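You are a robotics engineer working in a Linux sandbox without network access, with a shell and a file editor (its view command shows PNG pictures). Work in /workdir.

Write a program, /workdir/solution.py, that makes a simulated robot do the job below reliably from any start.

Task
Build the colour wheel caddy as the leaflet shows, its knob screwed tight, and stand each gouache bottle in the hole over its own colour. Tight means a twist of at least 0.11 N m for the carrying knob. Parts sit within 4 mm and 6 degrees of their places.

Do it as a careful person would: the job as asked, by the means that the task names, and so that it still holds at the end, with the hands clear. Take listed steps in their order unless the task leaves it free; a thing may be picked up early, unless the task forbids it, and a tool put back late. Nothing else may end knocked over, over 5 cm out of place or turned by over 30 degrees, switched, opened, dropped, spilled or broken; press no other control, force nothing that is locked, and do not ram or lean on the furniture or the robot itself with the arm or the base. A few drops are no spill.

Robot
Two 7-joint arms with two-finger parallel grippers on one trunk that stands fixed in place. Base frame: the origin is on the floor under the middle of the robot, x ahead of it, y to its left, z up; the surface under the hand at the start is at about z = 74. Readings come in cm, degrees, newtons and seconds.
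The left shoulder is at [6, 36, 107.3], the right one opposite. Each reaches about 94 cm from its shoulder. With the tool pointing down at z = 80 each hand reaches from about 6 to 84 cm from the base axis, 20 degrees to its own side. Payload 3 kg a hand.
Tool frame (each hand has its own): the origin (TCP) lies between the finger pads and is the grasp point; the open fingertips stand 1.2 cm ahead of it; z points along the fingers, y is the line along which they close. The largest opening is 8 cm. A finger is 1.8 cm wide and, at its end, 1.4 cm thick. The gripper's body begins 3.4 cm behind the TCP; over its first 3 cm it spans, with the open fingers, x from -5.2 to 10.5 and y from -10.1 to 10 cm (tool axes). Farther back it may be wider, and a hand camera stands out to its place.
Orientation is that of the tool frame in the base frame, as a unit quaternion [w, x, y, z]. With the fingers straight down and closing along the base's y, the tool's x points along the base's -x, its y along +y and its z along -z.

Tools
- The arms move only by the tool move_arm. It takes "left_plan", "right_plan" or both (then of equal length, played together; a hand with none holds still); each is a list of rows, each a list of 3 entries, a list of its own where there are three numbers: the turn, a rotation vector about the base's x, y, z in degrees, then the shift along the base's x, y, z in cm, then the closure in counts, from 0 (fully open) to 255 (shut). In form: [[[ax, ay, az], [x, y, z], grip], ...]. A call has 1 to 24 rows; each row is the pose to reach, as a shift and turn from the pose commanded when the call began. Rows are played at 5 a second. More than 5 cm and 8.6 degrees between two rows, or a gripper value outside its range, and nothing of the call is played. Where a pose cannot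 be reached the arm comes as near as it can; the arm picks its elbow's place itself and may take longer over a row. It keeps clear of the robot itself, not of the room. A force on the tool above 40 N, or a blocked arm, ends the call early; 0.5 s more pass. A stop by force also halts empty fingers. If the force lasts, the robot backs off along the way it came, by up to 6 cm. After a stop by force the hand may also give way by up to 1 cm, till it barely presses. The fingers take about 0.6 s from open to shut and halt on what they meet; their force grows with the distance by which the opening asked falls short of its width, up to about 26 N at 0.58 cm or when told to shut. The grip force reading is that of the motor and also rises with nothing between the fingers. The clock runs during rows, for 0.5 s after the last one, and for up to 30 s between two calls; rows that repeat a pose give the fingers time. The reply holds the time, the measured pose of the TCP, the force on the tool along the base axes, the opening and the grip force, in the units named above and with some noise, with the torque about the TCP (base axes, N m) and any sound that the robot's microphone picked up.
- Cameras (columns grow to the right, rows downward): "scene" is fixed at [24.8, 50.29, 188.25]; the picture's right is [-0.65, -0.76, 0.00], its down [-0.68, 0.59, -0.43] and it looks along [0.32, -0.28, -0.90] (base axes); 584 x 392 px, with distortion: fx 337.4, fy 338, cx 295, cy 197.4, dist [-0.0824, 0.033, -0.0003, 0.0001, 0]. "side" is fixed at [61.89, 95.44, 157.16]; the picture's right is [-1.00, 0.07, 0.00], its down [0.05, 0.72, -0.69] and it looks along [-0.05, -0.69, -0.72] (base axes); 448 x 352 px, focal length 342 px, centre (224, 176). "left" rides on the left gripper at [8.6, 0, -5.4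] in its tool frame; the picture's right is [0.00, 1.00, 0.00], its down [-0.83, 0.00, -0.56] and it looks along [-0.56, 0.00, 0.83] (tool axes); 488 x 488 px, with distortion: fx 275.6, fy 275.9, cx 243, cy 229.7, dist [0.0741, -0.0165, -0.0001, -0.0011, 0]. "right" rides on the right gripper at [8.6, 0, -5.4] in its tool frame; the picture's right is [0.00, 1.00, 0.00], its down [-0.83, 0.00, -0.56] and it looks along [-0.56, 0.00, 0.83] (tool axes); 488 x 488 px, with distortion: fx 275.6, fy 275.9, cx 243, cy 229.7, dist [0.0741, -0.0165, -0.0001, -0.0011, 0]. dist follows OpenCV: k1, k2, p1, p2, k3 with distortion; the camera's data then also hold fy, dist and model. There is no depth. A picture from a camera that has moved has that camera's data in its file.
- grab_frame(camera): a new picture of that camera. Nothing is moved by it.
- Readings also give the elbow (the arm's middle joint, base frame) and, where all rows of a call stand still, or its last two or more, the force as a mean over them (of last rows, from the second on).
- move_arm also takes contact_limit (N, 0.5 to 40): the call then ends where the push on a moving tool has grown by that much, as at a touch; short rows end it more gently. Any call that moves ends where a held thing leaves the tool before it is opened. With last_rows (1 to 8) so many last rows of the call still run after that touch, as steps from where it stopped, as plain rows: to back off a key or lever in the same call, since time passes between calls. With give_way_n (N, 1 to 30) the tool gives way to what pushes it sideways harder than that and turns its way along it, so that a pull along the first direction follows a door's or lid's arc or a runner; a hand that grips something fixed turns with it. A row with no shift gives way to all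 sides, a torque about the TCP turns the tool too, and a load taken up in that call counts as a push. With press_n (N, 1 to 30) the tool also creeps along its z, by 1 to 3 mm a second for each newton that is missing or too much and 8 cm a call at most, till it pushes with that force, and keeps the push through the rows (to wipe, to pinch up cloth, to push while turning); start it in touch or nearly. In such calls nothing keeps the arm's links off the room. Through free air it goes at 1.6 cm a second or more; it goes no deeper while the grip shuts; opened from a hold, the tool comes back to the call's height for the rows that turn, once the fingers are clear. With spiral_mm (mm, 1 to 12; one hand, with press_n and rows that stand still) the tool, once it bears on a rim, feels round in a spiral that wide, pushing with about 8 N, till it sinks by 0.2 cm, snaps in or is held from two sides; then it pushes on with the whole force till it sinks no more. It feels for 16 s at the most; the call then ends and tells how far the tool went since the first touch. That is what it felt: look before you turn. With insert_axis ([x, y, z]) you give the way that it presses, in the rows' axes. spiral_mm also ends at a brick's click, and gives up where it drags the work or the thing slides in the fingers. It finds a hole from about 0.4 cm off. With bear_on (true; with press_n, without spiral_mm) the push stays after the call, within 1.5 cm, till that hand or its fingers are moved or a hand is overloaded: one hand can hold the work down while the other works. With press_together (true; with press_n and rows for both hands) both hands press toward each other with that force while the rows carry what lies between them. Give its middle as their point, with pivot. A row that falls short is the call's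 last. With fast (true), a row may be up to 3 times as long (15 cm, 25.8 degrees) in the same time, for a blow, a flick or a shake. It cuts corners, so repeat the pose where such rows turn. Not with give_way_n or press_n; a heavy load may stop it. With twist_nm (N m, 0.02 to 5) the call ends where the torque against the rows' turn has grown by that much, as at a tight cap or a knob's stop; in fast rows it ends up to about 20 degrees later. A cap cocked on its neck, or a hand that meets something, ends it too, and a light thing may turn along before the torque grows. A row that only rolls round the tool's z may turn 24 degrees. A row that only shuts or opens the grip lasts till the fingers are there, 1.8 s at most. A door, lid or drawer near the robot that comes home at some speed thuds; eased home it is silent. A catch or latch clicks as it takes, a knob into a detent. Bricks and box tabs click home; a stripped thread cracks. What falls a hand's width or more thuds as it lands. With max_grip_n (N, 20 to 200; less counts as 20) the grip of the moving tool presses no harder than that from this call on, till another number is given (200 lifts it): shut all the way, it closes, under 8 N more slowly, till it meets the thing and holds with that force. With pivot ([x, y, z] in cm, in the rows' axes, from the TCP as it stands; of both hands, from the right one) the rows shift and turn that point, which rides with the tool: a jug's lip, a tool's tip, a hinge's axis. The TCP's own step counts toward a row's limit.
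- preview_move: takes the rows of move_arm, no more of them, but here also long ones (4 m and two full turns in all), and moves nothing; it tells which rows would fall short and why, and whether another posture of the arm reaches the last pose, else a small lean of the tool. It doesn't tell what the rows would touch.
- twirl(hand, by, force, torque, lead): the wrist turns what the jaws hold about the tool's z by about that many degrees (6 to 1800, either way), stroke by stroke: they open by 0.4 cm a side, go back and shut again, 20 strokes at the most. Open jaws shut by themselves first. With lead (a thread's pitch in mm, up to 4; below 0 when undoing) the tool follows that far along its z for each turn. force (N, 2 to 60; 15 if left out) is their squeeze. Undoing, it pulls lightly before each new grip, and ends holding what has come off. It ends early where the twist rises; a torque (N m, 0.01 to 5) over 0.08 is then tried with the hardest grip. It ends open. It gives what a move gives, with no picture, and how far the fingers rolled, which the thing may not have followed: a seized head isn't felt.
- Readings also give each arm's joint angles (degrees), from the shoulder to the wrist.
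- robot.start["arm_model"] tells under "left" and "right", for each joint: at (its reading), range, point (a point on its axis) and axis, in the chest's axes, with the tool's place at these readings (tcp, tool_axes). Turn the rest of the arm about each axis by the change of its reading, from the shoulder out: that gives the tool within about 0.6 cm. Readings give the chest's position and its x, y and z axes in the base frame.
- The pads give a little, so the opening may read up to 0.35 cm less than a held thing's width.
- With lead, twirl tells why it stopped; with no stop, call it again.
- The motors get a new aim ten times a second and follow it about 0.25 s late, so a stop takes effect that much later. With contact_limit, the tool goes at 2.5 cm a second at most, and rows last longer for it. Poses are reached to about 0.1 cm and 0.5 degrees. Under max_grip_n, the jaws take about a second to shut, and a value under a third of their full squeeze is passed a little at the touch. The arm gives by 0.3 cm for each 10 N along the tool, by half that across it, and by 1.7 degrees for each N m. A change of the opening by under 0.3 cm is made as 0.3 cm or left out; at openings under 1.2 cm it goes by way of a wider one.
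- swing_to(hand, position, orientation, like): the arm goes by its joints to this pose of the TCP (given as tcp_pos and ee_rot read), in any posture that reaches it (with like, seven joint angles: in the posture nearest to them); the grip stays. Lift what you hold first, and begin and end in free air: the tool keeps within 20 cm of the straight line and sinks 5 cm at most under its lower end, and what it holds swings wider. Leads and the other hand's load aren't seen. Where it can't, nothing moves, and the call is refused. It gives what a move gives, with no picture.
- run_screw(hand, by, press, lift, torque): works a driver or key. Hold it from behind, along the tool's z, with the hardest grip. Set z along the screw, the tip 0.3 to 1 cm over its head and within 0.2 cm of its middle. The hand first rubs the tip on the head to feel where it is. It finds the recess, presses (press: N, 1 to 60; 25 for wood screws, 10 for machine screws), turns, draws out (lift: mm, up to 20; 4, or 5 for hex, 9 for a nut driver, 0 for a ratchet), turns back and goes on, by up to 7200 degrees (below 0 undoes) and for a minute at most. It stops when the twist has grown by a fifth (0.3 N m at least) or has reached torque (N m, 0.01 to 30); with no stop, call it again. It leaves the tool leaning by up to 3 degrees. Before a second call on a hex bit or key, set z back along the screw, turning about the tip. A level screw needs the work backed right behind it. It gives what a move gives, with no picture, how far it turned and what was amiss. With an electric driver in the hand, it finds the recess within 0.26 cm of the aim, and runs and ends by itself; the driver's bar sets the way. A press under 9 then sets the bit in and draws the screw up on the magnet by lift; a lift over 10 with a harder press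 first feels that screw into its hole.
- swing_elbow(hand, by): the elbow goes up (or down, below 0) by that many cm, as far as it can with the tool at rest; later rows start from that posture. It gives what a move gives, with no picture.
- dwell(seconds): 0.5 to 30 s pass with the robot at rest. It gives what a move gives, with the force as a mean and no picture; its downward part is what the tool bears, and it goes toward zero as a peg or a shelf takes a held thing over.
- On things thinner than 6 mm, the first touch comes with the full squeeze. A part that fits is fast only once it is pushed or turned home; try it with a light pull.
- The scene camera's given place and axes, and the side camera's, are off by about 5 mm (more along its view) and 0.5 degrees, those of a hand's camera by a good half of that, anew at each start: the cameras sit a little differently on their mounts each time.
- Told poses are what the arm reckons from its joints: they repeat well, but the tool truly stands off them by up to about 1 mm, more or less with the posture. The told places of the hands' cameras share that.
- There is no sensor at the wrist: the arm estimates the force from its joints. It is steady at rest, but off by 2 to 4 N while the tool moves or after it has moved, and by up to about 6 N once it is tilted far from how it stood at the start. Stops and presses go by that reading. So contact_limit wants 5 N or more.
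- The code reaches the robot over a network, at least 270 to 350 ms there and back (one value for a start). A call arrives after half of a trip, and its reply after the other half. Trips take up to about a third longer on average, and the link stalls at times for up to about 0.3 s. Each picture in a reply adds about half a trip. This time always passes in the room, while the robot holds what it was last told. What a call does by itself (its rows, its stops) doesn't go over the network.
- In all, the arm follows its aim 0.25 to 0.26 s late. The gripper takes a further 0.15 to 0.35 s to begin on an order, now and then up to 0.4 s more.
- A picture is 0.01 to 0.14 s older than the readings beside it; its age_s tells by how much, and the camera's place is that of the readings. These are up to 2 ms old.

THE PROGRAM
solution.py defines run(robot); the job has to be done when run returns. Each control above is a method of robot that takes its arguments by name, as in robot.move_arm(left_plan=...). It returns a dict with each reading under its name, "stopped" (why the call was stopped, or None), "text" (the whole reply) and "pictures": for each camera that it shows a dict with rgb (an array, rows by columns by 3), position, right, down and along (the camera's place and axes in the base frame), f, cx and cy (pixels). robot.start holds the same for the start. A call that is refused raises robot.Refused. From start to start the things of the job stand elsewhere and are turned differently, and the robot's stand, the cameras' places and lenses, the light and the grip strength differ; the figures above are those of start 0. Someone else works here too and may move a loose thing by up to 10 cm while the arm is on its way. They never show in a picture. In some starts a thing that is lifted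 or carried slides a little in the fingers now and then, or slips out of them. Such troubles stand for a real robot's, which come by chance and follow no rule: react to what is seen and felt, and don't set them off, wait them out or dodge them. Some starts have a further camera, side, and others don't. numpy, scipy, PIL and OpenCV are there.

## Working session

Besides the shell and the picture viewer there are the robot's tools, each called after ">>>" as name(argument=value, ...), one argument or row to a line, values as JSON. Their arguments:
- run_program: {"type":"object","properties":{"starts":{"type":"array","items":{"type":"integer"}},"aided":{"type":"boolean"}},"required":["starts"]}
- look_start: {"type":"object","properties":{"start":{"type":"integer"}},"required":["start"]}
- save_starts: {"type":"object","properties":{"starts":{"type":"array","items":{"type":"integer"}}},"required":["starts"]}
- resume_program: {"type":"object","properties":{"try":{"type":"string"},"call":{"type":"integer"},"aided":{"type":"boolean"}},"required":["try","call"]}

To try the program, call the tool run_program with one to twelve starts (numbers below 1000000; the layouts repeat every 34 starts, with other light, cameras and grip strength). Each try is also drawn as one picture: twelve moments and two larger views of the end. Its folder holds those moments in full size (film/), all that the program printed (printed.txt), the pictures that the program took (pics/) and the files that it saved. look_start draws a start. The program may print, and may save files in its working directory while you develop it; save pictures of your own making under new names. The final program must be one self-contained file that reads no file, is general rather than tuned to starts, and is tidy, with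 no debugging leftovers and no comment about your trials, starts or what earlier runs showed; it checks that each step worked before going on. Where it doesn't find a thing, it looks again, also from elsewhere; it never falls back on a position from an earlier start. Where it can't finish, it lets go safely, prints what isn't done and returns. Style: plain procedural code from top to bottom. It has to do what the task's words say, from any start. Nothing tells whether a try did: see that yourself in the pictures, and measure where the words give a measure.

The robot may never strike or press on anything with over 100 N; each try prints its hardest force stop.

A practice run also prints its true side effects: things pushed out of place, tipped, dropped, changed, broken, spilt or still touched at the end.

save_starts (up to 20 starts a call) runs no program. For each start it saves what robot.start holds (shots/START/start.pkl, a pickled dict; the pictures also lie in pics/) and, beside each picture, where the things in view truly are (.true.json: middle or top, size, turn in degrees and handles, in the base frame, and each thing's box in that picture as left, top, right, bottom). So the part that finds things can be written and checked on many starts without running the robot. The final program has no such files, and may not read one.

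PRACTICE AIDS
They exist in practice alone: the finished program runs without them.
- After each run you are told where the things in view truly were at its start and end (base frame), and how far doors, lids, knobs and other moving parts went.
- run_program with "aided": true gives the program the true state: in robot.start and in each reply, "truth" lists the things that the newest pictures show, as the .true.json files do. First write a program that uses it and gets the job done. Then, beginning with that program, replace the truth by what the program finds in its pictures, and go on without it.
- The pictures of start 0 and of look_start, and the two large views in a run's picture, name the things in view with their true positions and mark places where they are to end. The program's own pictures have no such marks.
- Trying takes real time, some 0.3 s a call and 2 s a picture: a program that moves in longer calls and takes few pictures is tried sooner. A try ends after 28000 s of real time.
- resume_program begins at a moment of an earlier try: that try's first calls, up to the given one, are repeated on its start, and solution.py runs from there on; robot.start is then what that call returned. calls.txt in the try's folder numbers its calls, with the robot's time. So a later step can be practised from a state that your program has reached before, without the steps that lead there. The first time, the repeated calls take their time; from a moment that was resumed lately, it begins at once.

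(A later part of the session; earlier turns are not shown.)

```bash
cd /workdir && cat src/d_arm.py src/e_stock.py
```

```text
# ---------------------------------------------------------------- the arms and the room around them

def forward(hand, q):
    """Tool places and axes, and the joints' points and axes, for a batch of joint angles."""
    model, chest = state["arms"][hand], state["chest"]
    R, shift, points, axes = np.tile(np.eye(3), (len(q), 1, 1)), np.zeros((len(q), 3)), [], []
    for j, (axis, point) in enumerate(zip(unit(model["axis"]), np.array(model["point"]))):
        points.append(R @ point + shift)
        axes.append(R @ axis)
        joint = turn((q[:, j] - model["at"][j])[:, None] * axis)
        shift = shift + np.einsum("nij,nj->ni", R, point - joint @ point)
        R = R @ joint
    return R @ model["tcp"] + shift + chest, R @ np.array(model["tool_axes"]).T, np.stack(points, 1) + chest, np.stack(axes, 1)


def shoulder(hand):
    return state["chest"] + state["arms"][hand]["point"][0]


def inverse(hand, P, R, seed=None):
    """Elbow-up joint angles for a batch of tool poses, and whether they reach them."""
    limits = np.array(state["arms"][hand]["range"]) + [4, -4]
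    limits[3, 0] = STRAIGHT_ELBOW
    if seed is None:
        bearing = heading(P - 21 * R[:, :, 2] - shoulder(hand))
        roll = SIDE[hand] * (heading(R[:, :, 1]) - 90 - bearing)
        seed = np.tile([0.0, 15, 0, 110, 0, 50, 0], (len(P), 1))
        seed[:, 0], seed[:, 6] = -SIDE[hand] * bearing, limits[6].mean() + wrap(roll - limits[6].mean())
    q = np.array(seed, float)
    for left in range(28, -1, -1):
        p, r, points, axes = forward(hand, q)
        miss = np.c_[P - p, 20 * np.radians(turn_vector(R @ r.transpose(0, 2, 1)))]
        J = np.concatenate([np.cross(axes, p[:, None] - points), 20 * axes], 2)
        solve = J @ np.linalg.inv(J.transpose(0, 2, 1) @ J + np.eye(6))
        drift = np.radians(q) * [0, 0, -0.5, 0, 0, 0, 0] * (left > 5)
        step = drift + np.einsum("nij,nj->ni", solve, miss - np.einsum("nji,nj->ni", J, drift))
        step /= np.maximum(1, np.abs(step).max(1, keepdims=True) / 0.4)
        q = np.clip(q + np.degrees(step), limits[:, 0], limits[:, 1])
    return q, norm(miss) < 0.1


def hand_points(width):
    """Points on the hand in the tool frame, with the room that each wants around it."""
    fingers = [(x * wide, side * (width / 2 + y * thick), z) for side in (-1, 1) for x in (-1, 0, 1) for y in (0, 0.5, 1)
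               for z, wide, thick in ((1.08, 0.9, 1.4), (0, 0.9, 1.5), (-1.1, 1, 1.9), (-2.3, 1.05, 2.3))]
    body = [(x, y, -3.6) for x in np.linspace(-2, 2, 5) for y in np.linspace(-10.2, 10.2, 21)]
    body += [(x * wide, y, z) for x in (-1, 1) for y in np.linspace(-10.2, 10.2, 9) for z, wide in ((-5.5, 2.6), (-8, 3), (-11, 3.3))]
    body += [(x, y, -3.9) for x in (-5.2, -4.1, -3, 3, 4, 5, 6, 7.1, 8.2, 9.3, 10.5) for y in (-1.7, -0.6, 0.6, 1.7)]
    body += [(x, y, z) for x in (-5.2, 10.5) for y in (-1.7, 1.7) for z in (-6, -8)]
    body += [p + z * UP for p in polar(4.7, np.arange(8) * 45.0) for z in (-11, -16, -23, -30)]
    body += [(x, y, z) for x in (-2.5, 2.5) for y in (-9.5, 9.5) for z in (-13, -16.5)]
    return np.array(fingers + body, float), np.r_[np.full(len(fingers), 0.1), np.full(len(body), 0.45)]


def rim_points(thing):
    rims = [circle([0, 0, z], r, 8 + 2 * int(r))[0] for a, b, r in STACK[thing["kind"]] for z in (a, (a + b) / 2, b)]
    return point_on(thing, np.concatenate(rims))


def link_points(joints):
    """Middles of balls, LINK_RADIUS wide, that cover an arm from the elbow to the wrist."""
    elbow, wrist = joints[:, 3], joints[:, 4]
    return np.stack([elbow, (elbow + wrist) / 2, (elbow + 3 * wrist) / 4, wrist, joints[:, 6]], 1)


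def solid_distance(points, solids):
    """From points, grouped by pose, to the nearest cylinder; far ones are skipped."""
    distance = np.full(points.shape[:-1], 9.0)
    lo, hi = points.min((0, 1)), points.max((0, 1))
    for foot, axis, height, radius, _ in solids:
        centre, extent = foot + axis * height / 2, np.abs(axis) * height / 2 + radius * np.sqrt(np.maximum(1 - axis ** 2, 0)) + 9
        if (centre + extent > lo).all() and (centre - extent < hi).all():
            near = (np.abs(points - centre) < extent).all(-1)
            distance[near] = np.minimum(distance[near], cylinder_distance(points[near], foot, axis, height, radius))
    return distance


def room_distance(hand, points, things):
    """From points, grouped by pose, to the furniture, the robot's other parts and some things."""
    other = HANDS[1 - HANDS.index(hand)]
    robot = [(flat(shoulder(h)), UP, shoulder(h)[2] + 10, 12, ()) for h in HANDS] + [(park_place(other) - 2 * UP, UP, 40, 13, ())]
    distance = solid_distance(points, solids_of(things) + robot)
    if "leaflet" not in state:
        return np.minimum(distance, points[..., 2] - state["desk"] - 12)
    board, scale = state["board"], state["scale"]
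    local = (points - board["c"]) @ board["R"]
    back = (state["leaflet"]["c"] - board["c"]) @ board["R"][:, 0] + 19
    return np.min([distance, points[..., 2] - state["desk"], leaflet_distance(points) - 0.7,
                   box_distance(local, -UP, np.eye(3), [scale * BOARD_HALF[0], scale * BOARD_HALF[1], 1]),
                   box_distance(local, scale * HOLDERS_AT, np.eye(3), scale * HOLDERS_HALF),
                   local[..., 1] - state["desk ends"][0] - 1, state["desk ends"][1] + 6 - local[..., 1], back - local[..., 0]], axis=0)


def placed(P, R, points):
    return P[:, None] + np.einsum("nij,kj->nki", R, points)


def pose_costs(hand, P, R, width, things, rise=0, yielding=()):
    """How awkward each tool pose is; infinite where it collides or, up to a rise above it, is out of reach."""
    points, room = hand_points(width)
    world, cost = placed(P, R, points), np.full(len(P), np.inf)
    clear = room_distance(hand, world, things) - room
    finger = room < 0.2
    pushed = np.maximum(0.1 - solid_distance(world, solids_of(yielding)), 0)
    ok = np.flatnonzero((clear.min(1) > 0) & (pushed[:, ~finger].max(1) == 0) & (pushed.max(1) < 1.3))
    if not len(ok):
        return cost
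    q, reached = inverse(hand, P[ok], R[ok])
    if rise:
        reached &= inverse(hand, P[ok] + rise * UP, R[ok], q)[1]
    limits = np.array(state["arms"][hand]["range"])
    links = room_distance(hand, link_points(forward(hand, q)[2]), things).min(1) - LINK_RADIUS
    cloth = np.maximum(on_grid(state["cloth"], world[ok]) - world[ok, :, 2], 0)
    value = (3 * ramp(clear[ok][:, finger].min(1), 0.9, 0) ** 2 + 3 * ramp(clear[ok][:, ~finger].min(1), 2, 0) ** 2
             + 8 * pushed[ok].max(1) + 1.5 * cloth[:, finger].max(1) + 0.7 * cloth[:, ~finger].max(1)
             + 2 * ramp(q[:, 3], 65, STRAIGHT_ELBOW) ** 2 + np.abs(q[:, 4]) / 100 + np.abs(q[:, 6] - limits[6].mean()) / 400
             + 2 * ramp(np.minimum(q - limits[:, 0], limits[:, 1] - q).min(1), 25, 4) ** 2)
    cost[ok] = np.where(reached & (links > 0), value, np.inf)
    return cost


# ---------------------------------------------------------------- moving

def command(name, **arguments):
    state["reading"] = getattr(state["robot"], name)(**arguments)
    note(name, {k: v for k, v in arguments.items() if k not in ("left_plan", "right_plan", "like", "orientation", "position")}, brief=1)  #D
    return state["reading"]


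def pose(hand):
    w, x, y, z = state["reading"][hand + "_ee_rot"]
    return np.array(state["reading"][hand + "_tcp_pos"], float), Rotation.from_quat([x, y, z, w]).as_matrix()


def opening(hand):
    return state["reading"][hand + "_gripper_width"]


def move(hand, P, R=None, step=3.0, rest=0, **options):
    """Go straight to a pose; tells why the move was stopped, if it was."""
    here, axes = pose(hand)
    shift, spin = P - here, np.zeros(3) if R is None else turn_vector(R @ axes.T)
    count = int(np.clip(np.ceil(max(norm(shift) / step, norm(spin) / 7)), 1, 24 - rest))
    rows = [[list(spin * k / count), list(shift * k / count), state["grip"][hand]] for k in range(1, count + 1)]
    return command("move_arm", **{hand + "_plan": rows + rows[-1:] * rest}, **options)["stopped"]


def free_move(hand, P, R=None, step=3.0):
    """A move that is meant to touch nothing."""
    stopped = move(hand, P, R, step)
    if stopped or norm(pose(hand)[0] - P) > 1:
        raise RuntimeError(f"the {hand} hand did not get where it should ({stopped})")


def set_opening(hand, width):
    state["grip"][hand] = int(np.clip(255 * (1 - width / 8), 0, 255))
    move(hand, pose(hand)[0], rest=2)


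def shut(hand):
    state["grip"][hand] = 255
    move(hand, pose(hand)[0], rest=4)


def all_things():
    return caddy() + state["loose"]


def path_room(hand, postures, points):
    """The least room on the way by the joints from posture to posture."""
    q = np.concatenate([np.linspace(a, b, 2 + int(np.abs(b - a).max() / 2.5)) for a, b in zip(postures, postures[1:])])
    P, R, joints, _ = forward(hand, q)
    room = room_distance(hand, placed(P, R, points), all_things()).min(1)
    return np.minimum(room, room_distance(hand, link_points(joints), all_things()).min(1) - LINK_RADIUS)


def travel(hand, P, R):
    """Rise straight up, swing over everything to above a pose, and sink straight to it."""
    here, axes = pose(hand)
    points = hand_points(opening(hand))[0]
    if state["held"]:
        points = np.r_[points, rim_points(state["held"])]
    hang = [-(points @ r[2]).min() for r in (axes, R)]
    middle_way = shoulder(hand) + polar(44, heading((here + P) / 2 - shoulder(hand)))
    now, best = np.array([state["reading"][hand + "_joint angles"]]), None
    for detour, level in [(d, z) for d in (0, 1) for z in (13.5, 17.5, 22, 27)]:
        places = [p + UP * max(0, state["desk"] + level + h - p[2]) for p, h in zip((here, P), hang)]
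        turned = [axes, R]
        if detour:
            places.insert(1, flat(middle_way) + UP * (state["desk"] + level + max(hang) + 4))
            turned.insert(1, tool_axes(heading(R[:, 1]) - 90))
        q, reached = inverse(hand, np.array(places), np.array(turned))
        if places[0][2] > here[2] + 0.3:
            q[:1], reached[:1] = inverse(hand, places[0][None], axes[None], now)
        else:
            q[0], reached[0] = now[0], True
        if reached.all():
            room = path_room(hand, q, points)
            wanted = min(2.0, room[0] - 0.3, room[-1] - 0.3)
            if best is None or room.min() > best[0]:
                best = room.min(), places, turned, q
            if room.min() > max(wanted, 0.5):
                best = room.min(), places, turned, q
                break
    if best is None or best[0] < 0:
        raise RuntimeError(f"no clear way for the {hand} hand")
    _, places, turned, q = best
    note("travel", hand, P, "level", level, "detour", detour, "room %.1f" % best[0], "q", q[-1].round())  #D
    if places[0][2] > here[2] + 0.3:
        free_move(hand, places[0], axes, 4)
    for place, axes, posture in zip(places[1:], turned[1:], q[1:]):
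        x, y, z, w = Rotation.from_matrix(axes).as_quat()
        reply = command("swing_to", hand=hand, position=list(place), orientation=[w, x, y, z], like=list(posture))
        if reply["stopped"]:
            raise RuntimeError(f"the {hand} arm's swing was stopped ({reply['stopped']})")
    if places[-1][2] > P[2] + 0.3:
        free_move(hand, P, R, 4)


def park_place(hand):
    return np.array([34, 38 * SIDE[hand], DESK_HEIGHT + 36])


def park(hand):
    if norm(pose(hand)[0] - park_place(hand)) > 2:
        travel(hand, park_place(hand), tool_axes(0))


def make_way_for(hand):
    park(HANDS[1 - HANDS.index(hand)])


def look(hand):
    picture = state["robot"].grab_frame(camera=hand)["pictures"][hand]
    note("look", hand, count=1)  #D
    return make_view(picture, hand, opening(hand))


def look_at(point, count, hands=HANDS, height=24.0):
    """Pictures of a place from several sides, taken by the hand that gets there best."""
    yaws, pitches = (a.ravel() for a in np.meshgrid(np.arange(0, 360, 30.0), [20, 10, 0, -12, -25, -40]))
    R = np.array([tool_axes(yaw, pitch) for yaw, pitch in zip(yaws, pitches)])
    eyes = flat(point) + (state["desk"] + height) * UP - polar((state["desk"] + height - point[2]) * np.tan(np.radians(20 - pitches)), yaws)
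    P = eyes - R @ CAMERA_AT
    costs = {h: pose_costs(h, P, R, 8, all_things()) + np.abs(pitches) / 30 for h in hands}
    hand = min(hands, key=lambda h: np.sort(np.minimum(costs[h], 20))[:12].sum() - 4 * (norm(pose(h)[0] - park_place(h)) > 2))
    traits, chosen = np.c_[eyes / 12, R[:, :, 0], 2.5 * R[:, :, 2]], []
    for _ in range(count):
        novelty = np.min([np.minimum(norm(traits - traits[k]), 2) for k in chosen] + [np.full(len(P), 2)], axis=0)
        merit = 2 * novelty - costs[hand]
        if np.isfinite(merit.max()):
            chosen.append(int(merit.argmax()))
    if chosen:
        make_way_for(hand)
        widen(hand)
    views = []
    for k in sorted(chosen, key=lambda k: wrap(yaws[k] - heading(point - shoulder(hand)) + 45 * SIDE[hand])):
        travel(hand, P[k], R[k])
        views.append(look(hand))
    return views


def widen(hand):
    if state["grip"][hand]:
        set_opening(hand, 8)


# ---------------------------------------------------------------- what is where

def kind_of(slot):
    return "bottle" if slot in HUE else slot.split()[0]


def seat(slot):
    """The place of a part in the caddy."""
    if slot in HUE:
        local = polar(BOTTLE_RING, 45 * list(HUE).index(slot)) - POCKET_DEPTH * UP
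    elif slot in PILLARS:
        local = polar(PIN_RING, 45 + 90 * PILLARS.index(slot)) - PEG * UP
    else:
        local = (PILLAR_BODY + PLATE_THICK + BOSS * (slot == "knob")) * UP
    return make(kind_of(slot), point_on(state["base"], local), state["base"]["R"], slot=slot)


def caddy():
    return [state["base"]] + [seat(slot) for slot in state["built"]] if state["base"] else []


def others(thing):
    return [t for t in all_things() if t is not thing and t.get("slot", 0) != thing.get("slot", 1)]


def loose(kind):
    return [t for t in state["loose"] if t["kind"] == kind]


def lacking(kind):
    return sum(kind_of(slot) == kind for slot in SLOTS if slot not in state["built"]) - len(loose(kind))


def forget(thing):
    state["loose"] = [t for t in state["loose"] if t is not thing]


def is_there(thing, views, rest):
    """Whether the views bear out a fitted thing."""
    if thing["kind"] == "bottle" and tilt(thing) > 30:
        paint = max(mean_likeness(side_colours(thing, views, rest, *band), thing["paint"]) for band in ((0.3, 0.9), (4.6, 6.8)))
        return thing["score"] > 0.33 and paint > 0.4
    return thing["score"] > (0.36 if thing["kind"] == "pillar" else 0.42)


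def in_sight(thing, views):
    ends = point_on(thing, [[0, 0, 0.3], [0, 0, length(thing["kind"]) / 2], [0, 0, length(thing["kind"])]])
    solids = solids_of(others(thing))
    return [v for v in views if sees(v, ends, solids).sum() > 1 and norm(camera(v)[0] - ends[1]) < 48]


def follow(thing, views, slack=0.6):
    """Bring a loose thing's pose up to date; false if it is no longer there."""
    rest = others(thing)
    again = refine(thing, views, rest, slack)
    if not is_there(again, views, rest) and tilt(thing) > 30:
        across = unit(np.cross(thing["R"][:, 2], UP))
        seeds = [dict(thing, c=thing["c"] + k * across) for k in (-2.4, -1.2, 1.2, 2.4)]
        again = max((refine(seed, views, rest, 0.9) for seed in seeds), key=lambda t: t["score"])
    note("follow", thing["kind"], thing.get("paint"), middle(again), "moved", middle(again) - middle(thing), "tilt %.1f score %.2f" % (tilt(again), again["score"]), truth_error(again))  #D
    if is_there(again, views, rest):
        thing.update(again)
    return is_there(again, views, rest)


def name_bottles():
    """Give each loose bottle one of the paints that are still to be placed."""
    bottles, paints = loose("bottle"), [p for p in HUE if p not in state["built"]]
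    misfit = np.array([[wrap(b["hue"] - HUE[p]) ** 2 for p in paints] for b in bottles]).reshape(len(bottles), len(paints))
    named = {i: paints[k] for i, k in zip(*linear_sum_assignment(misfit)) if misfit[i, k] < 26 ** 2}
    for i, bottle in enumerate(bottles):
        bottle["paint"] = named.get(i)
        if i not in named:
            forget(bottle)


def add_bottles(bottles, views):
    for bottle in bottles:
        state["loose"].append(dict(bottle, hue=bottle_hue(bottle, views, all_things())))
    name_bottles()


def caddy_floor():
    """The top of what is built, as a floor that a dropped part may lie on."""
    top = seat("plate") if "plate" in state["built"] else state["base"]
    return np.where(norm(flat(GRID - top["c"])) < BASE_APOTHEM, top["c"][2], np.inf)


def find_lacking(views, floor):
    if lacking("plate"):
        state["loose"] += find_plate(views, all_things(), floor)
    if lacking("bottle"):
        add_bottles(find_standing_bottles(views, all_things(), floor), views)
    for paint in HUE:
        known = [b["paint"] for b in loose("bottle")] + state["built"]
        alike = ("red", "orange") if paint in ("red", "orange") else (paint,)
        if any(p not in known for p in alike):
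            add_bottles(find_lying_bottle(views, all_things(), floor, paint), views)
    if lacking("knob"):
        state["loose"] += find_knob(views, all_things(), floor)
    if lacking("pillar"):
        found = [p for p in find_pillars(views, all_things(), floor) if all(norm(middle(p) - place) > 1 for place in state["no pillar"])]
        note("pillar scores", [(middle(p)[:2].round(), round(tilt(p)), round(p["score"], 2)) for p in found[:7]])  #D
        state["loose"] += [p for p in found[:lacking("pillar")] if is_there(p, views, all_things())]


def take_stock(views, dropped=False):
    """Check the known loose things against the views, and search the views for those that lack."""
    for thing in list(state["loose"]):
        if len(in_sight(thing, views)) > 1 and not follow(thing, views):
            forget(thing)
    for floor in ([caddy_floor()] * dropped + [desk_floor()]) * bool(views):
        find_lacking(views, floor)
    for thing in state["loose"]:  #D
        note("stock", thing["kind"], thing.get("paint"), "%.0f" % thing.get("hue", 0), middle(thing), "tilt %.0f score %.2f" % (tilt(thing), thing["score"]), truth_error(thing))  #D


def sweep(hand, places, yaw, pitch):
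    """Pictures from those of some places over the desk that the hand can get to."""
    R = tool_axes(yaw, pitch)
    P = np.array([[x, y, state["desk"] + 29] for x, y in places], float)
    views, fine = [], np.isfinite(pose_costs(hand, P, np.tile(R, (len(P), 1, 1)), 8, all_things()))
    make_way_for(hand)
    widen(hand)
    for place in P[fine]:
        travel(hand, place, R)
        views.append(look(hand))
    return views


def survey(turned=0):
    """Pictures of the whole desk, taken along the board; each round looks from other places."""
    board, views = state["board"], []
    shift = (0, 7, -6)[turned % 3]
    for hand in HANDS:
        columns = [c for c in np.arange(-52, 53, 17) + shift if (point_on(board, [0, c, 0])[1] > 2) == (hand == "left")]
        rows = [(v + shift / 2, u) for k, u in enumerate(columns) for v in (-27, -9, 8)[::1 - 2 * (k % 2)]]
        places = [(board["c"] + board["R"] @ [v, u, 0])[:2] for v, u in rows]
        if places:
            views += sweep(hand, places, (0, -25, 25)[turned % 3] * SIDE[hand], 5)
    return views


def set_up():
    """Find the base and the furniture, calibrate both hand cameras and take stock of the parts."""
    views = sweep("left", [(46, 42), (66, 42), (66, 18), (48, 10)], 0, 10)
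    views += sweep("right", [(48, -10), (66, -6), (66, -30), (46, -30)], 0, 10)
    base = find_base(views)
    if not base:
        views += sweep("right", [(58, -18), (56, 4)], 25, 0) + sweep("left", [(56, 30), (58, 6)], -25, 0)
        base = find_base(views)
    if not base:
        raise RuntimeError("the base was not found")
    for hand in HANDS:
        state["base"] = base
        own = [v for v in views if v["hand"] == hand] + look_at(base["c"], 5, [hand], 26)
        base = calibrate(hand, own, base, hand == HANDS[0])
        note("calibrated", hand, base["c"], "score %.2f" % base["score"], state["eye"][hand], state["scale"], truth_error(base))  #D
        if base["score"] < 0.7:
            raise RuntimeError("the base could not be measured")
    state["base"], state["desk"] = base, base["c"][2] - BASE_THICK * state["scale"] - BOARD_THICK
    find_furniture(views)
    views += survey()
    find_furniture(views)
    take_stock(views)
    find_cloth(views, all_things())
    dump("survey", views)  #D
    while state["surveys"] < 2 and any(lacking(kind_of(slot)) for slot in SLOTS):
        state["surveys"] += 1
        views += survey(state["surveys"])
        take_stock(views)


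def search(kind):
    """Look all over the desk, from new places each time, for a thing that has gone missing."""
    state["surveys"] += 1
    take_stock(survey(state["surveys"]), dropped=True)
    return not lacking(kind)


def measure_caddy(views, carried=()):
    """Bring the poses of the base and of the plate on it up to date; false if they are not where they were."""
    base, reaches = state["base"], (12, 8, 5, 3, 2, 2)
    if "plate" in state["built"]:
        plate = seat("plate")
        found = fit(plate, views, [0.5, 0.5, 0.15], [0, 0, 4], reaches, solids_of(others(plate) + list(carried)))
        note("plate", found["c"] - plate["c"], "%.2f" % wrap(heading(found["R"][:, 0]) - heading(plate["R"][:, 0])), "score %.2f" % found["score"], found["seen"])  #D
        if found["score"] < 0.55:
            return False
        seed = dict(base, c=base["c"] + found["c"] - plate["c"], R=found["R"])
        base = fit(seed, views, [0.1, 0.1, 0.03], [0, 0, 1], (4, 3, 2), solids_of(all_things()[1:] + list(carried)))
        base, state["plate"] = base if base["score"] > 0.6 else dict(seed, score=1), found
    else:
        base = fit(base, views, [0.5, 0.5, 0.15], [0, 0, 4], reaches, solids_of(all_things()[1:] + list(carried)))
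    note("base", base["c"] - state["base"]["c"], "%.2f" % wrap(heading(base["R"][:, 0]) - heading(state["base"]["R"][:, 0])), "score %.2f" % base["score"], base["seen"], truth_error(base))  #D
    if base["score"] > 0.6:
        state["base"] = base
    return base["score"] > 0.6


def check_seat(slot, views):
    """Whether the views show a part at its place; if not, it counts as loose again."""
    part = seat(slot)
    solids = solids_of(others(part))
    seeds = [dict(part, c=part["c"] + rise * UP) for rise in (0, 0.8, 1.6)]
    found = best_fit(seeds, views, [0.2, 0.2, 0.4], [3, 3, 3 * (slot == "plate")], (7, 5, 3, 2, 2), solids)
    off = middle(found) - middle(part)
    note("seated?", slot, off, "tilt %.1f score %.2f" % (tilt(found), found["score"]), found["seen"], truth_error(found))  #D
    placed_well = norm(flat(off)) < 0.36 and abs(off[2]) < (1.2 if slot == "knob" else 0.36) and tilt(found) < 5
    if found["seen"] < 30 or found["score"] > 0.4 and placed_well:
        return True
    note("NOT SEATED", slot, loud=2)  #D
    dump("unseated", views)  #D
    state["built"].remove(slot)
    if found["score"] > 0.5:
        state["loose"].append(make(part["kind"], found["c"], found["R"], score=found["score"], hue=HUE.get(slot)))
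        name_bottles()
    return False


def check_caddy():
    """Look the caddy over: find it again if it was moved, and check the parts that show."""
    views = look_at(state["base"]["c"] + 3 * UP, 3, height=29)
    if not measure_caddy(views):
        views += look_at(state["base"]["c"], 4, height=36)
        state["base"] = find_base(views) or state["base"]
        if not measure_caddy(views) and "plate" in state["built"]:
            check_seat("plate", views)
        if not measure_caddy(views):
            raise RuntimeError("the caddy was not found again")
    fixed = PILLARS * ("plate" in state["built"]) + ("plate", "knob") * state["tight"]
    for slot in [s for s in state["built"] if s not in fixed]:
        check_seat(slot, views)
    return views
```

```bash
cd /workdir && cat src/f_handle.py
```

```text
# ---------------------------------------------------------------- choosing a grip

def is_upright(thing):
    return tilt(thing) < 8


def grip_width(kind, height):
    radius = [r for a, b, r in STACK[kind] if a <= height][-1]
    return 2 * radius * state["scale"]


def grips(thing):
    """Ways to hold a thing, as (height on its axis, lean of the tool, how far the TCP stays back, slack)."""
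    kind = thing["kind"]
    if kind == "plate":
        return [(1.25 + abs(lean) / 70, lean, 0, 1.6) for lean in (0, 8, -8, 15, -15)]
    if kind == "base":
        return [(6.5, lean, 0, 2.4) for lean in (0, 12, -12, 24, -24)]
    if kind == "knob" and is_upright(thing):
        return [(KNOB_GRIP, 0, 0, slack) for slack in (1.8, 0.9)]
    if is_upright(thing):
        heights = {"pillar": (4.2, 4.5), "bottle": (9.0, 9.55)}[kind]
        return [(h, lean, 0, slack) for h in heights for lean in (0, 10, -10, 20, -20, 30, -30, 42, -42) for slack in (1.8, 0.9)]
    heights, backs = {"pillar": ((2.8, 4.1), (0.68,)), "bottle": ((1.3, 2.6, 5.9, 8.8), (0.1, 0.5)), "knob": ((2.4, 5.1), (0.15, 0.45))}[kind]
    return [(h, side * lean, back, slack) for h in (heights[:2] if thing.get("covered") else heights) for back in backs for side in (1, -1) for slack in (2.0, 0.9)
            for lean in (40, 52, 68, 75, 90, 105, 120, 132, 160)]


def tool_poses(thing, holds):
    """The tool's places and axes for pairs of a grip and a spin about the thing's axis."""
    height, lean, back, _ = np.array([grip for grip, _ in holds], float).T
    spin, none = np.array([spin for _, spin in holds], float), np.zeros(len(holds))
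    R = turn(np.c_[none, none, spin]) @ turn(np.c_[none, lean, none]) @ TOOL_DOWN
    P = state["scale"] * height[:, None] * UP - back[:, None] * unit(flat(R[:, :, 2]))
    return thing["c"] + P @ thing["R"].T, thing["R"] @ R


def hold_costs(hand, thing, holds, things, rise=0, yielding=()):
    P, R = tool_poses(thing, holds)
    widths = np.array([grip_width(thing["kind"], grip[0]) + grip[3] for grip, _ in holds])
    cost = np.full(len(holds), np.inf)
    sensible = (R[:, 2, 2] < -0.2) & (np.abs(R[:, 2, 1]) < 0.55)
    for width in np.unique(widths[sensible]):
        k = sensible & (widths == width)
        cost[k] = pose_costs(hand, P[k], R[k], width, things, rise, yielding)
    return cost + 6 * np.abs(R[:, 2, 1])


def levelled(thing):
    """The same lying thing with its own y level."""
    axis = thing["R"][:, 2]
    if thing["kind"] in ("plate", "base") or abs(axis[2]) > 0.99:
        return thing
    return dict(thing, R=turn([0, 0, heading(axis)]) @ turn([0, tilt(thing), 0]))


def end_for_end(thing):
    return dict(thing, c=point_on(thing, [0, 0, length(thing["kind"])]), R=thing["R"] @ turn([0, 180, 0]))


def grip_cost(kind, grip, upright):
    height, lean, back, slack = grip
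    off_middle = abs(height - 0.55 * length(kind)) * abs(np.sin(np.radians(lean)))
    return 0.25 * off_middle + (0.02 * abs(lean) if upright else 0.01 * abs(abs(lean) - 90)) + 0.5 * back + 0.8 * (slack < 1) + 0.5 * (height > length(kind) - 0.5)


def choose_grip(thing, goals, ignored=()):
    """The best hand and hold that can both take a thing and bring it to one of the goals, or None."""
    rest = [t for t in others(thing) if not any(t is i for i in ignored)]
    rolling = [t for t in rest if t["kind"] in ("bottle", "knob") and tilt(t) > 60]
    firm = [t for t in rest if not any(t is r for r in rolling)]
    period = 90 if thing["kind"] == "plate" else 15
    spins, best = np.arange(0, 360, 15), None
    senses = [thing, end_for_end(thing)] if thing["kind"] == "pillar" and not is_upright(thing) else [thing]
    for hand, sense in [(h, levelled(s)) for h in HANDS for s in senses]:
        if norm(flat(thing["c"] - shoulder(hand))) > 100:
            continue
        holds = [(grip, spin) for grip in grips(thing) for spin in spins]
        taking = hold_costs(hand, sense, holds, firm, 8, rolling) + [grip_cost(thing["kind"], grip, is_upright(thing)) for grip, _ in holds]
        options = {}
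        for k in np.argsort(taking)[:np.isfinite(taking).sum()]:
            options.setdefault((holds[k][0][:3], holds[k][1] % period), k)
        for goal in goals if options else []:
            leaving = [((*grip, RELEASE_SLACK), spin + more) for grip, spin in options for more in range(0, 360, period)]
            placing = hold_costs(hand, goal, leaving, rest, 14 if "slot" in goal else 8).reshape(len(options), -1).min(1)
            total = taking[list(options.values())] + placing + 0.4 * (norm(pose(hand)[0] - park_place(hand)) < 2)
            if np.isfinite(total.min()) and (best is None or total.min() < best["cost"]):
                best = dict(cost=total.min(), hand=hand, hold=holds[list(options.values())[total.argmin()]], sense=sense, goal=goal)
    return best


def free_spots(thing):
    """Level places in front of the board where either hand can set a thing down and take it again."""
    points = np.array([[x, y, 0.0] for x in range(38, 57, 2) for y in range(-26, 27, 2)])
    floor = ground(points[:, None] + np.r_[polar(6, np.arange(12) * 30.0), [[0, 0, 0]]])
    points[:, 2] = floor[:, 0]
    room = solid_distance((points + UP)[None], solids_of(others(thing)))[0]
    merit = np.where(np.ptp(floor, axis=1) == 0, np.minimum(room, 9) - 0.08 * norm(points[:, :2] - [46, 0]), -9)
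    merit[norm(flat(points - middle(thing))) < 3] -= 3
    spots = []
    for k in np.argsort(-merit):
        if len(spots) < 3 and room[k] > 5.5 and merit[k] > 0 and all(norm(points[k] - s) > 9 for s in spots):
            spots.append(points[k])
    return spots


def laid_at(kind, spot, yaw):
    radius = {"pillar": 0.75, "bottle": 1.58, "knob": 1.58}[kind]
    return lying(kind, spot + radius * state["scale"] * UP, yaw, 9 * (kind == "knob"))


def plan_for(thing, slot, ignored=()):
    """The next move for a thing: into its place if it can go there, else to stand or lie in the open."""
    plans = [choose_grip(thing, [seat(slot)], ignored)] if slot and (is_upright(thing) or slot == "plate") else []
    if plans and plans[0] and plans[0]["cost"] < 6:
        return plans[0]
    spots = free_spots(thing)
    if thing["kind"] != "plate":
        stand = choose_grip(thing, [make(thing["kind"], spot) for spot in spots], ignored)
        plans.append(stand and dict(stand, cost=stand["cost"] + 4 + 4 * thing.get("moves", 0) * is_upright(thing)))
        if not is_upright(thing) and not (stand and stand["cost"] < 5):
            lay = choose_grip(thing, [laid_at(thing["kind"], spot, 0) for spot in spots[:1]] + [laid_at(thing["kind"], spot, 180) for spot in spots[:1]], ignored)
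            plans.append(lay and dict(lay, cost=lay["cost"] + 7 + 4 * thing.get("moves", 0)))
    return min((p for p in plans if p), key=lambda p: p["cost"], default=None)


# ---------------------------------------------------------------- taking and carrying

def in_tool(thing, P, R):
    return dict(thing, c=(thing["c"] - P) @ R, R=R.T @ thing["R"])


def in_room(thing, P, R):
    return dict(thing, c=P + R @ thing["c"], R=R @ thing["R"])


def check_surroundings(thing, views):
    """Follow the loose things next to one that is about to be taken."""
    for other in list(state["loose"]):
        old = middle(other)
        if other is not thing and not other.get("faint") and norm(old - middle(thing)) < 20 and in_sight(other, views):
            if not follow(other, views) or norm(middle(other) - old) > 1:
                other["faint"], state["doubt"] = True, old
                raise RuntimeError(f"a {other['kind']} nearby may have moved")


def take(thing, plan):
    hand, hold = plan["hand"], plan["hold"]
    thing.update(c=plan["sense"]["c"], R=plan["sense"]["R"])
    width = grip_width(thing["kind"], hold[0][0])

    def aim():
        P, R = tool_poses(thing, [hold])
        return P[0], R[0]

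    def sight(slack):
        views.append(look(hand))
        if not follow(thing, views, slack) or norm(aim()[0] - planned) > 1.2:
            raise RuntimeError(f"the {thing['kind']} is not where it was")

    (planned, R), views = aim(), []
    over = max(rim_points(thing)[:, 2].max() + 2.2 - planned[2], 2.5)
    make_way_for(hand)
    widen(hand)
    travel(hand, planned + (over + 6) * UP, R)
    sight(0.8)
    check_surroundings(thing, views)
    state["grip"][hand] = int(255 * (1 - (width + hold[0][3]) / 8))
    free_move(hand, aim()[0] + over * UP, aim()[1], 1.6)
    sight(0.4)
    stopped = move(hand, *aim(), step=1, contact_limit=9)
    short = pose(hand)[0][2] - aim()[0][2]
    if short > 0.45:
        move(hand, pose(hand)[0] + over * UP)
        raise RuntimeError(f"the fingers met something by the {thing['kind']} ({stopped})")
    views.append(look(hand))
    again = refine(thing, views, others(thing), 0.25)
    note("at grip", middle(again) - middle(thing), "%.2f" % again["score"], truth_error(again), "tcp err", pose(hand)[0] - aim()[0])  #D
    thing.update(again if again["score"] > 0.35 else {})
    shut(hand)
    if not -0.45 < opening(hand) - width < 0.35:
        set_opening(hand, width + hold[0][3])
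        move(hand, pose(hand)[0] + over * UP)
        raise RuntimeError(f"the grip on the {thing['kind']} missed")
    held = in_tool(thing, views[-1]["P"], views[-1]["R"])
    square = turn_onto(held["R"][:, 2], held["R"][:, 2] * [1, 0, 1])
    gripped = point_on(held, hold[0][0] * UP)
    state["held"] = dict(held, c=gripped * [1, 0, 1] + square @ (held["c"] - gripped), R=square @ held["R"], width=opening(hand),
                         hand=hand, home=make(thing["kind"], thing["c"], thing["R"]))
    forget(thing)
    state["as seen"] = fit_in_hand([state["held"]], look(hand))


def lift(hand):
    """Raise what was taken; a lying bottle is first drawn out from under the cloth."""
    P, R = pose(hand)
    thing = in_room(state["held"], P, R)
    under = on_grid(state["cloth"], point_on(thing, np.arange(3, 11)[:, None] * UP)).max() > state["desk"] + 1.5
    if thing["kind"] == "bottle" and not is_upright(thing) and under:
        points = np.r_[hand_points(opening(hand))[0], rim_points(state["held"])]
        ways = [P + 1.2 * UP + np.linspace(0, 1, 9)[:, None] * (rise * UP - far * unit(flat(thing["R"][:, 2])))
                for far, rise in ((8, 1), (8, 4), (6, 1), (6, 4), (4, 1), (4, 4), (2, 3))]
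        for way in ways:
            if solid_distance(placed(way, np.tile(R, (9, 1, 1)), points), solids_of([t for t in all_things() if tilt(t) < 60])).min() > 0.6:
                free_move(hand, way[0], R, 0.6)
                free_move(hand, way[-1], R, 1)
                break
    free_move(hand, pose(hand)[0] + 2 * UP, R, 1)
    free_move(hand, pose(hand)[0] + 4 * UP, R, 2)


def is_held(hand):
    return bool(state["held"]) and opening(hand) > 0.4 * state["held"]["width"]


def fit_in_hand(seeds, view):
    how = [dict(view, P=np.zeros(3), R=np.eye(3))], [0.25, 0.15, 0.25], [1, 3, 1], (8, 5, 3, 2, 2)
    return fit(best_fit(seeds, *how), *how)


def check_hold(hand):
    """Take a picture, and follow the held thing if it has slid in the fingers since the last one."""
    held, before, view = state["held"], state["as seen"], look(hand)
    if not is_held(hand):
        raise RuntimeError(f"the {held['kind']} has slipped out of the fingers")

    def change(found):
        return norm(rim_points(found) - rim_points(before)).max()

    found = fit_in_hand([before], view)
    if change(found) > 0.3 or found["score"] < 0.75 * before["score"]:
        axis = before["R"][:, 2]
        slides = [(slide * axis + side * np.cross(axis, [0, 1, 0]), turn([0, swing, 0]))
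                  for slide in (0, -0.5, 0.5, -1, 1) for side in (0, -0.5, 0.5) for swing in (0, -8, 8, -18, 18, -30, 30)]
        best = fit_in_hand([dict(before, c=R @ (before["c"] + shift), R=R @ before["R"]) for shift, R in slides], view)
        found = best if best["score"] > 1.1 * found["score"] else found
    note("hold", held["kind"], "SLID" * int(change(found) > 0.18), "%.2f" % change(found), middle(found) - middle(before), "turn", turn_vector(found["R"] @ before["R"].T), "score %.2f/%.2f" % (found["score"], before["score"]), "w %.2f" % (opening(hand) - held["width"]), truth_error(in_room(held, view["P"], view["R"])), loud=2 * (change(found) > 0.18))  #D
    if change(found) > 0.18:
        dump("hold", (view, held, before, found))  #D
        swing = found["R"] @ before["R"].T
        state["held"], state["as seen"] = dict(held, c=found["c"] + swing @ (held["c"] - before["c"]), R=swing @ held["R"]), found
    return view


def tool_for(goal, R):
    """The tool pose nearest to the axes R that brings the held thing to a goal."""
    held = state["held"]
    R = turn_onto(R @ held["R"][:, 2], goal["R"][:, 2]) @ R
    if held["kind"] == "plate":
        R = turn([0, 0, wrap(heading(goal["R"][:, 0]) - heading(R @ held["R"][:, 0]), 90)]) @ R
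    return goal["c"] - R @ held["c"], R


def release_costs(hand, goal):
    """The costs, places and axes of the tool poses that bring the held thing to a goal."""
    held = state["held"]
    R = np.array([goal["R"] @ turn([0, 0, spin]) @ held["R"].T for spin in range(0, 360, 90 if held["kind"] == "plate" else 5)])
    P = goal["c"] - R @ held["c"]
    cost = pose_costs(hand, P + 0.1 * UP, R, held["width"] + RELEASE_SLACK - 0.1, all_things(), 14 if "slot" in goal else 8)
    return cost + 6 * np.abs(R[:, 2, 1]), P, R


def choose_release(hand, goal):
    cost, P, R = release_costs(hand, goal)
    if not np.isfinite(cost.min()):
        raise RuntimeError(f"no way to set the {goal['kind']} down as it is held")
    note("release cost %.2f" % cost.min())  #D
    return P[cost.argmin()], R[cost.argmin()]


def let_go(hand, rise):
    state["held"] = None
    set_opening(hand, opening(hand) + 0.1 + RELEASE_SLACK)
    free_move(hand, pose(hand)[0] + 2.5 * UP, None, 0.9)
    free_move(hand, pose(hand)[0] + (rise - 2.5) * UP)


def press_down(hand, P, R):
    """Lower the tool toward a pose and a little past it, until what it holds bears on something."""
    for _ in range(5):
        before = pose(hand)[0][2]
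        target = flat(P) + max(P[2] - 0.7, before - 2.6) * UP
        move(hand, target, R, 0.11, contact_limit=6)
        if not is_held(hand):
            raise RuntimeError(f"the {state['held']['kind']} has slipped out of the fingers")
        if before - pose(hand)[0][2] < 0.08:
            break
    return pose(hand)[0][2] - P[2]


def set_down(hand, goal):
    """Stand or lay the held thing on the desk."""
    P, R = choose_release(hand, goal)
    travel(hand, P + 5 * UP, R)
    for height in (2, 0.6):
        check_hold(hand)
        P, R = tool_for(goal, R)
        free_move(hand, P + height * UP, R, 0.7 * height)
    press_down(hand, P, R)
    note("touch down", pose(hand)[0] - P)  #D
    thing = in_room(state["held"], *pose(hand))
    thing = dict(thing, R=goal["R"] if is_upright(goal) else thing["R"], moves=thing.get("moves", 0) + 1, covered=False, faint=False)
    state["loose"].append(thing)
    let_go(hand, 7)
    if not follow(thing, [look(hand)], 0.8):
        raise RuntimeError(f"the {thing['kind']} did not stay as it was set down")


def put_aside(hand):
    """Get the held thing safely onto the desk, in whatever way it can be."""
    held = state["held"]
    spots = free_spots(in_room(held, *pose(hand)))
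    on_desk = abs(held["home"]["c"][2] - state["desk"]) < 1.5
    goals = [held["home"]] * bool(is_upright(held["home"]) and on_desk)
    if held["kind"] == "plate":
        goals += [make("plate", spot + PLATE_THICK * UP) for spot in spots]
    else:
        goals += [make(held["kind"], spot) for spot in spots] + [laid_at(held["kind"], spot, yaw) for spot in spots for yaw in (0, 180)]
    for goal in goals:
        if np.isfinite(release_costs(hand, goal)[0].min()):
            return set_down(hand, goal)
    raise RuntimeError(f"there is no place to put the {held['kind']} down")


# ---------------------------------------------------------------- fitting the parts

def aim_for(hand, slot, R):
    """The tool pose that seats the held part, measured anew in one picture."""
    view = check_hold(hand)
    if not measure_caddy([view], [in_room(state["held"], view["P"], view["R"])]):
        raise RuntimeError("the caddy is not where it was")
    goal = seat(slot)
    if slot in HUE:
        hole = point_on(state["plate"], polar(BOTTLE_RING, 45 * list(HUE).index(slot)))
        goal["c"] = goal["c"] + 0.5 * flat(hole - goal["c"])
    P, R = tool_for(goal, R)
    if not np.isfinite(pose_costs(hand, P[None] + 0.3 * UP, R[None], opening(hand), all_things())[0]):
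        raise RuntimeError(f"the {goal['kind']} has shifted too far in the fingers")
    return P, R


def feel_in(hand, P, R, depth):
    """Lower the held part to a tool pose; where it meets a rim, try the likeliest place that is still untried."""
    places = 0.1 * patch(-3, 3.1, -3, 3.1)
    odds = 1 / (1 + (norm(places) / 0.1) ** 2) ** 2
    target = P
    for _ in range(9):
        short = press_down(hand, target, R)
        note("feel", target - P, "at", pose(hand)[0] - P, "tool", flat(pose(hand)[0] - P) @ unit(np.c_[np.cross(R[:, 1], UP), R[:, 1]].T).T, state["reading"][hand + "_wrist_force"])  #D
        if short < depth:
            return True
        odds *= ramp(norm(places - flat(pose(hand)[0] - P)), 0.02, 0.09) + 0.05
        odds *= 0.4 + 0.6 * ramp(norm(places - flat(target - P)), 0, 0.08)
        target = P + places[odds.argmax()]
        for height in (0.6, 0.3):
            move(hand, target + (short + height) * UP, R, 0.3)
    return False


def roll(hand, angle, step, **options):
    """Turn the tool clockwise on the spot; tells how far it went."""
    count, before = int(np.ceil(abs(angle) / step)), heading(pose(hand)[1][:, 0])
    rows = [[[0, 0, -angle * k / count], [0, 0, 0], state["grip"][hand]] for k in range(1, count + 1)]
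    stopped = command("move_arm", **{hand + "_plan": rows}, **options)["stopped"]
    return (before - heading(pose(hand)[1][:, 0]) + 20) % 360 - 20 if stopped else angle


def wrist_room(hand, way):
    """How far the wrist can still turn clockwise (1) or back (-1), in whole facets of the knob."""
    limit = state["arms"][hand]["range"][6][way < 0]
    return min(45 * ((way * (state["reading"][hand + "_joint angles"][6] - limit) - 8) // 45), 270)


def screw_stroke(hand):
    """Turn the gripped knob on, pressing so that the base cannot turn along; true once it is tight."""
    stroke = wrist_room(hand, 1)
    turned = roll(hand, stroke, 11.25, press_n=10, twist_nm=KNOB_TWIST)
    tight = bool(turned < stroke and roll(hand, 24, 2, press_n=14, twist_nm=KNOB_TWIST) < 16)
    note("stroke", turned, tight, brief("knob", "base"))  #D
    state["screwing"] = hand, heading(pose(hand)[1][:, 1]) - heading(state["base"]["R"][:, 1])
    return tight


def tighten():
    """Screw the knob down stroke by stroke, taking it by the same facets each time."""
    hand, width = state["screwing"][0], grip_width("knob", KNOB_GRIP)

    def grip_pose():
        yaw = heading(state["base"]["R"][:, 0]) + state["screwing"][1]
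        now = heading(pose(hand)[1][:, 1]) - 90
        return point_on(seat("knob"), (KNOB_GRIP + 0.2) * UP), tool_axes(now + wrap(yaw - now, 45))

    make_way_for(hand)
    if norm(flat(pose(hand)[0] - grip_pose()[0])) > 1:
        travel(hand, grip_pose()[0] + 6 * UP, tool_axes(heading(state["base"]["c"] - shoulder(hand))))
    for _ in range(12):
        set_opening(hand, width + 1.3)
        if wrist_room(hand, -1) > 0:
            roll(hand, -wrist_room(hand, -1), 22.5)
        if not measure_caddy([look(hand)]):
            raise RuntimeError("the caddy moved while the knob was screwed")
        P, R = grip_pose()
        for rise in (0.3, 0):
            free_move(hand, P + rise * UP, R, 1)
        shut(hand)
        if opening(hand) < width - 0.8:
            state["built"].remove("knob")
            break
        state["tight"] = screw_stroke(hand)
        if state["tight"]:
            break
    let_go(hand, 6)
    if not state["tight"]:
        raise RuntimeError("the knob is not tight yet")


def put_in(hand, slot):
    """Bring the held part over its place in the caddy, lower it home and let go while it bears there."""
    rim, depth = {"pillar": (PEG, 0.3), "plate": (length("base") - PILLAR_BODY, 0.3), "knob": (1.2, 0.85),
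                  "bottle": (POCKET_DEPTH + PILLAR_BODY + PLATE_THICK, 0.3)}[kind_of(slot)]
    rim *= state["scale"]
    P, R = choose_release(hand, seat(slot))
    travel(hand, P + (rim + 4) * UP, R)
    for _ in range(3):
        P, R = aim_for(hand, slot, R)
        for height in (2, 1.2):
            free_move(hand, P + (rim + height) * UP, R, 0.8)
        P, R = aim_for(hand, slot, R)
        for height in (0.75, 0.4):
            free_move(hand, P + (rim + height) * UP, R, 0.4)
        if feel_in(hand, P, R, depth):
            break
        move(hand, flat(pose(hand)[0]) + (P[2] + rim + 3) * UP, R, 0.5)
    else:
        raise RuntimeError(f"the {kind_of(slot)} does not go in")
    if slot == "knob":
        screw_stroke(hand)
    state["built"].append(slot)
    let_go(hand, 6)
    views = [look(hand)]
    free_move(hand, pose(hand)[0] + 6 * UP)
    views.append(look(hand))
    measure_caddy(views)
    if not check_seat(slot, views):
        raise RuntimeError(f"the {kind_of(slot)} does not sit in its place")
```

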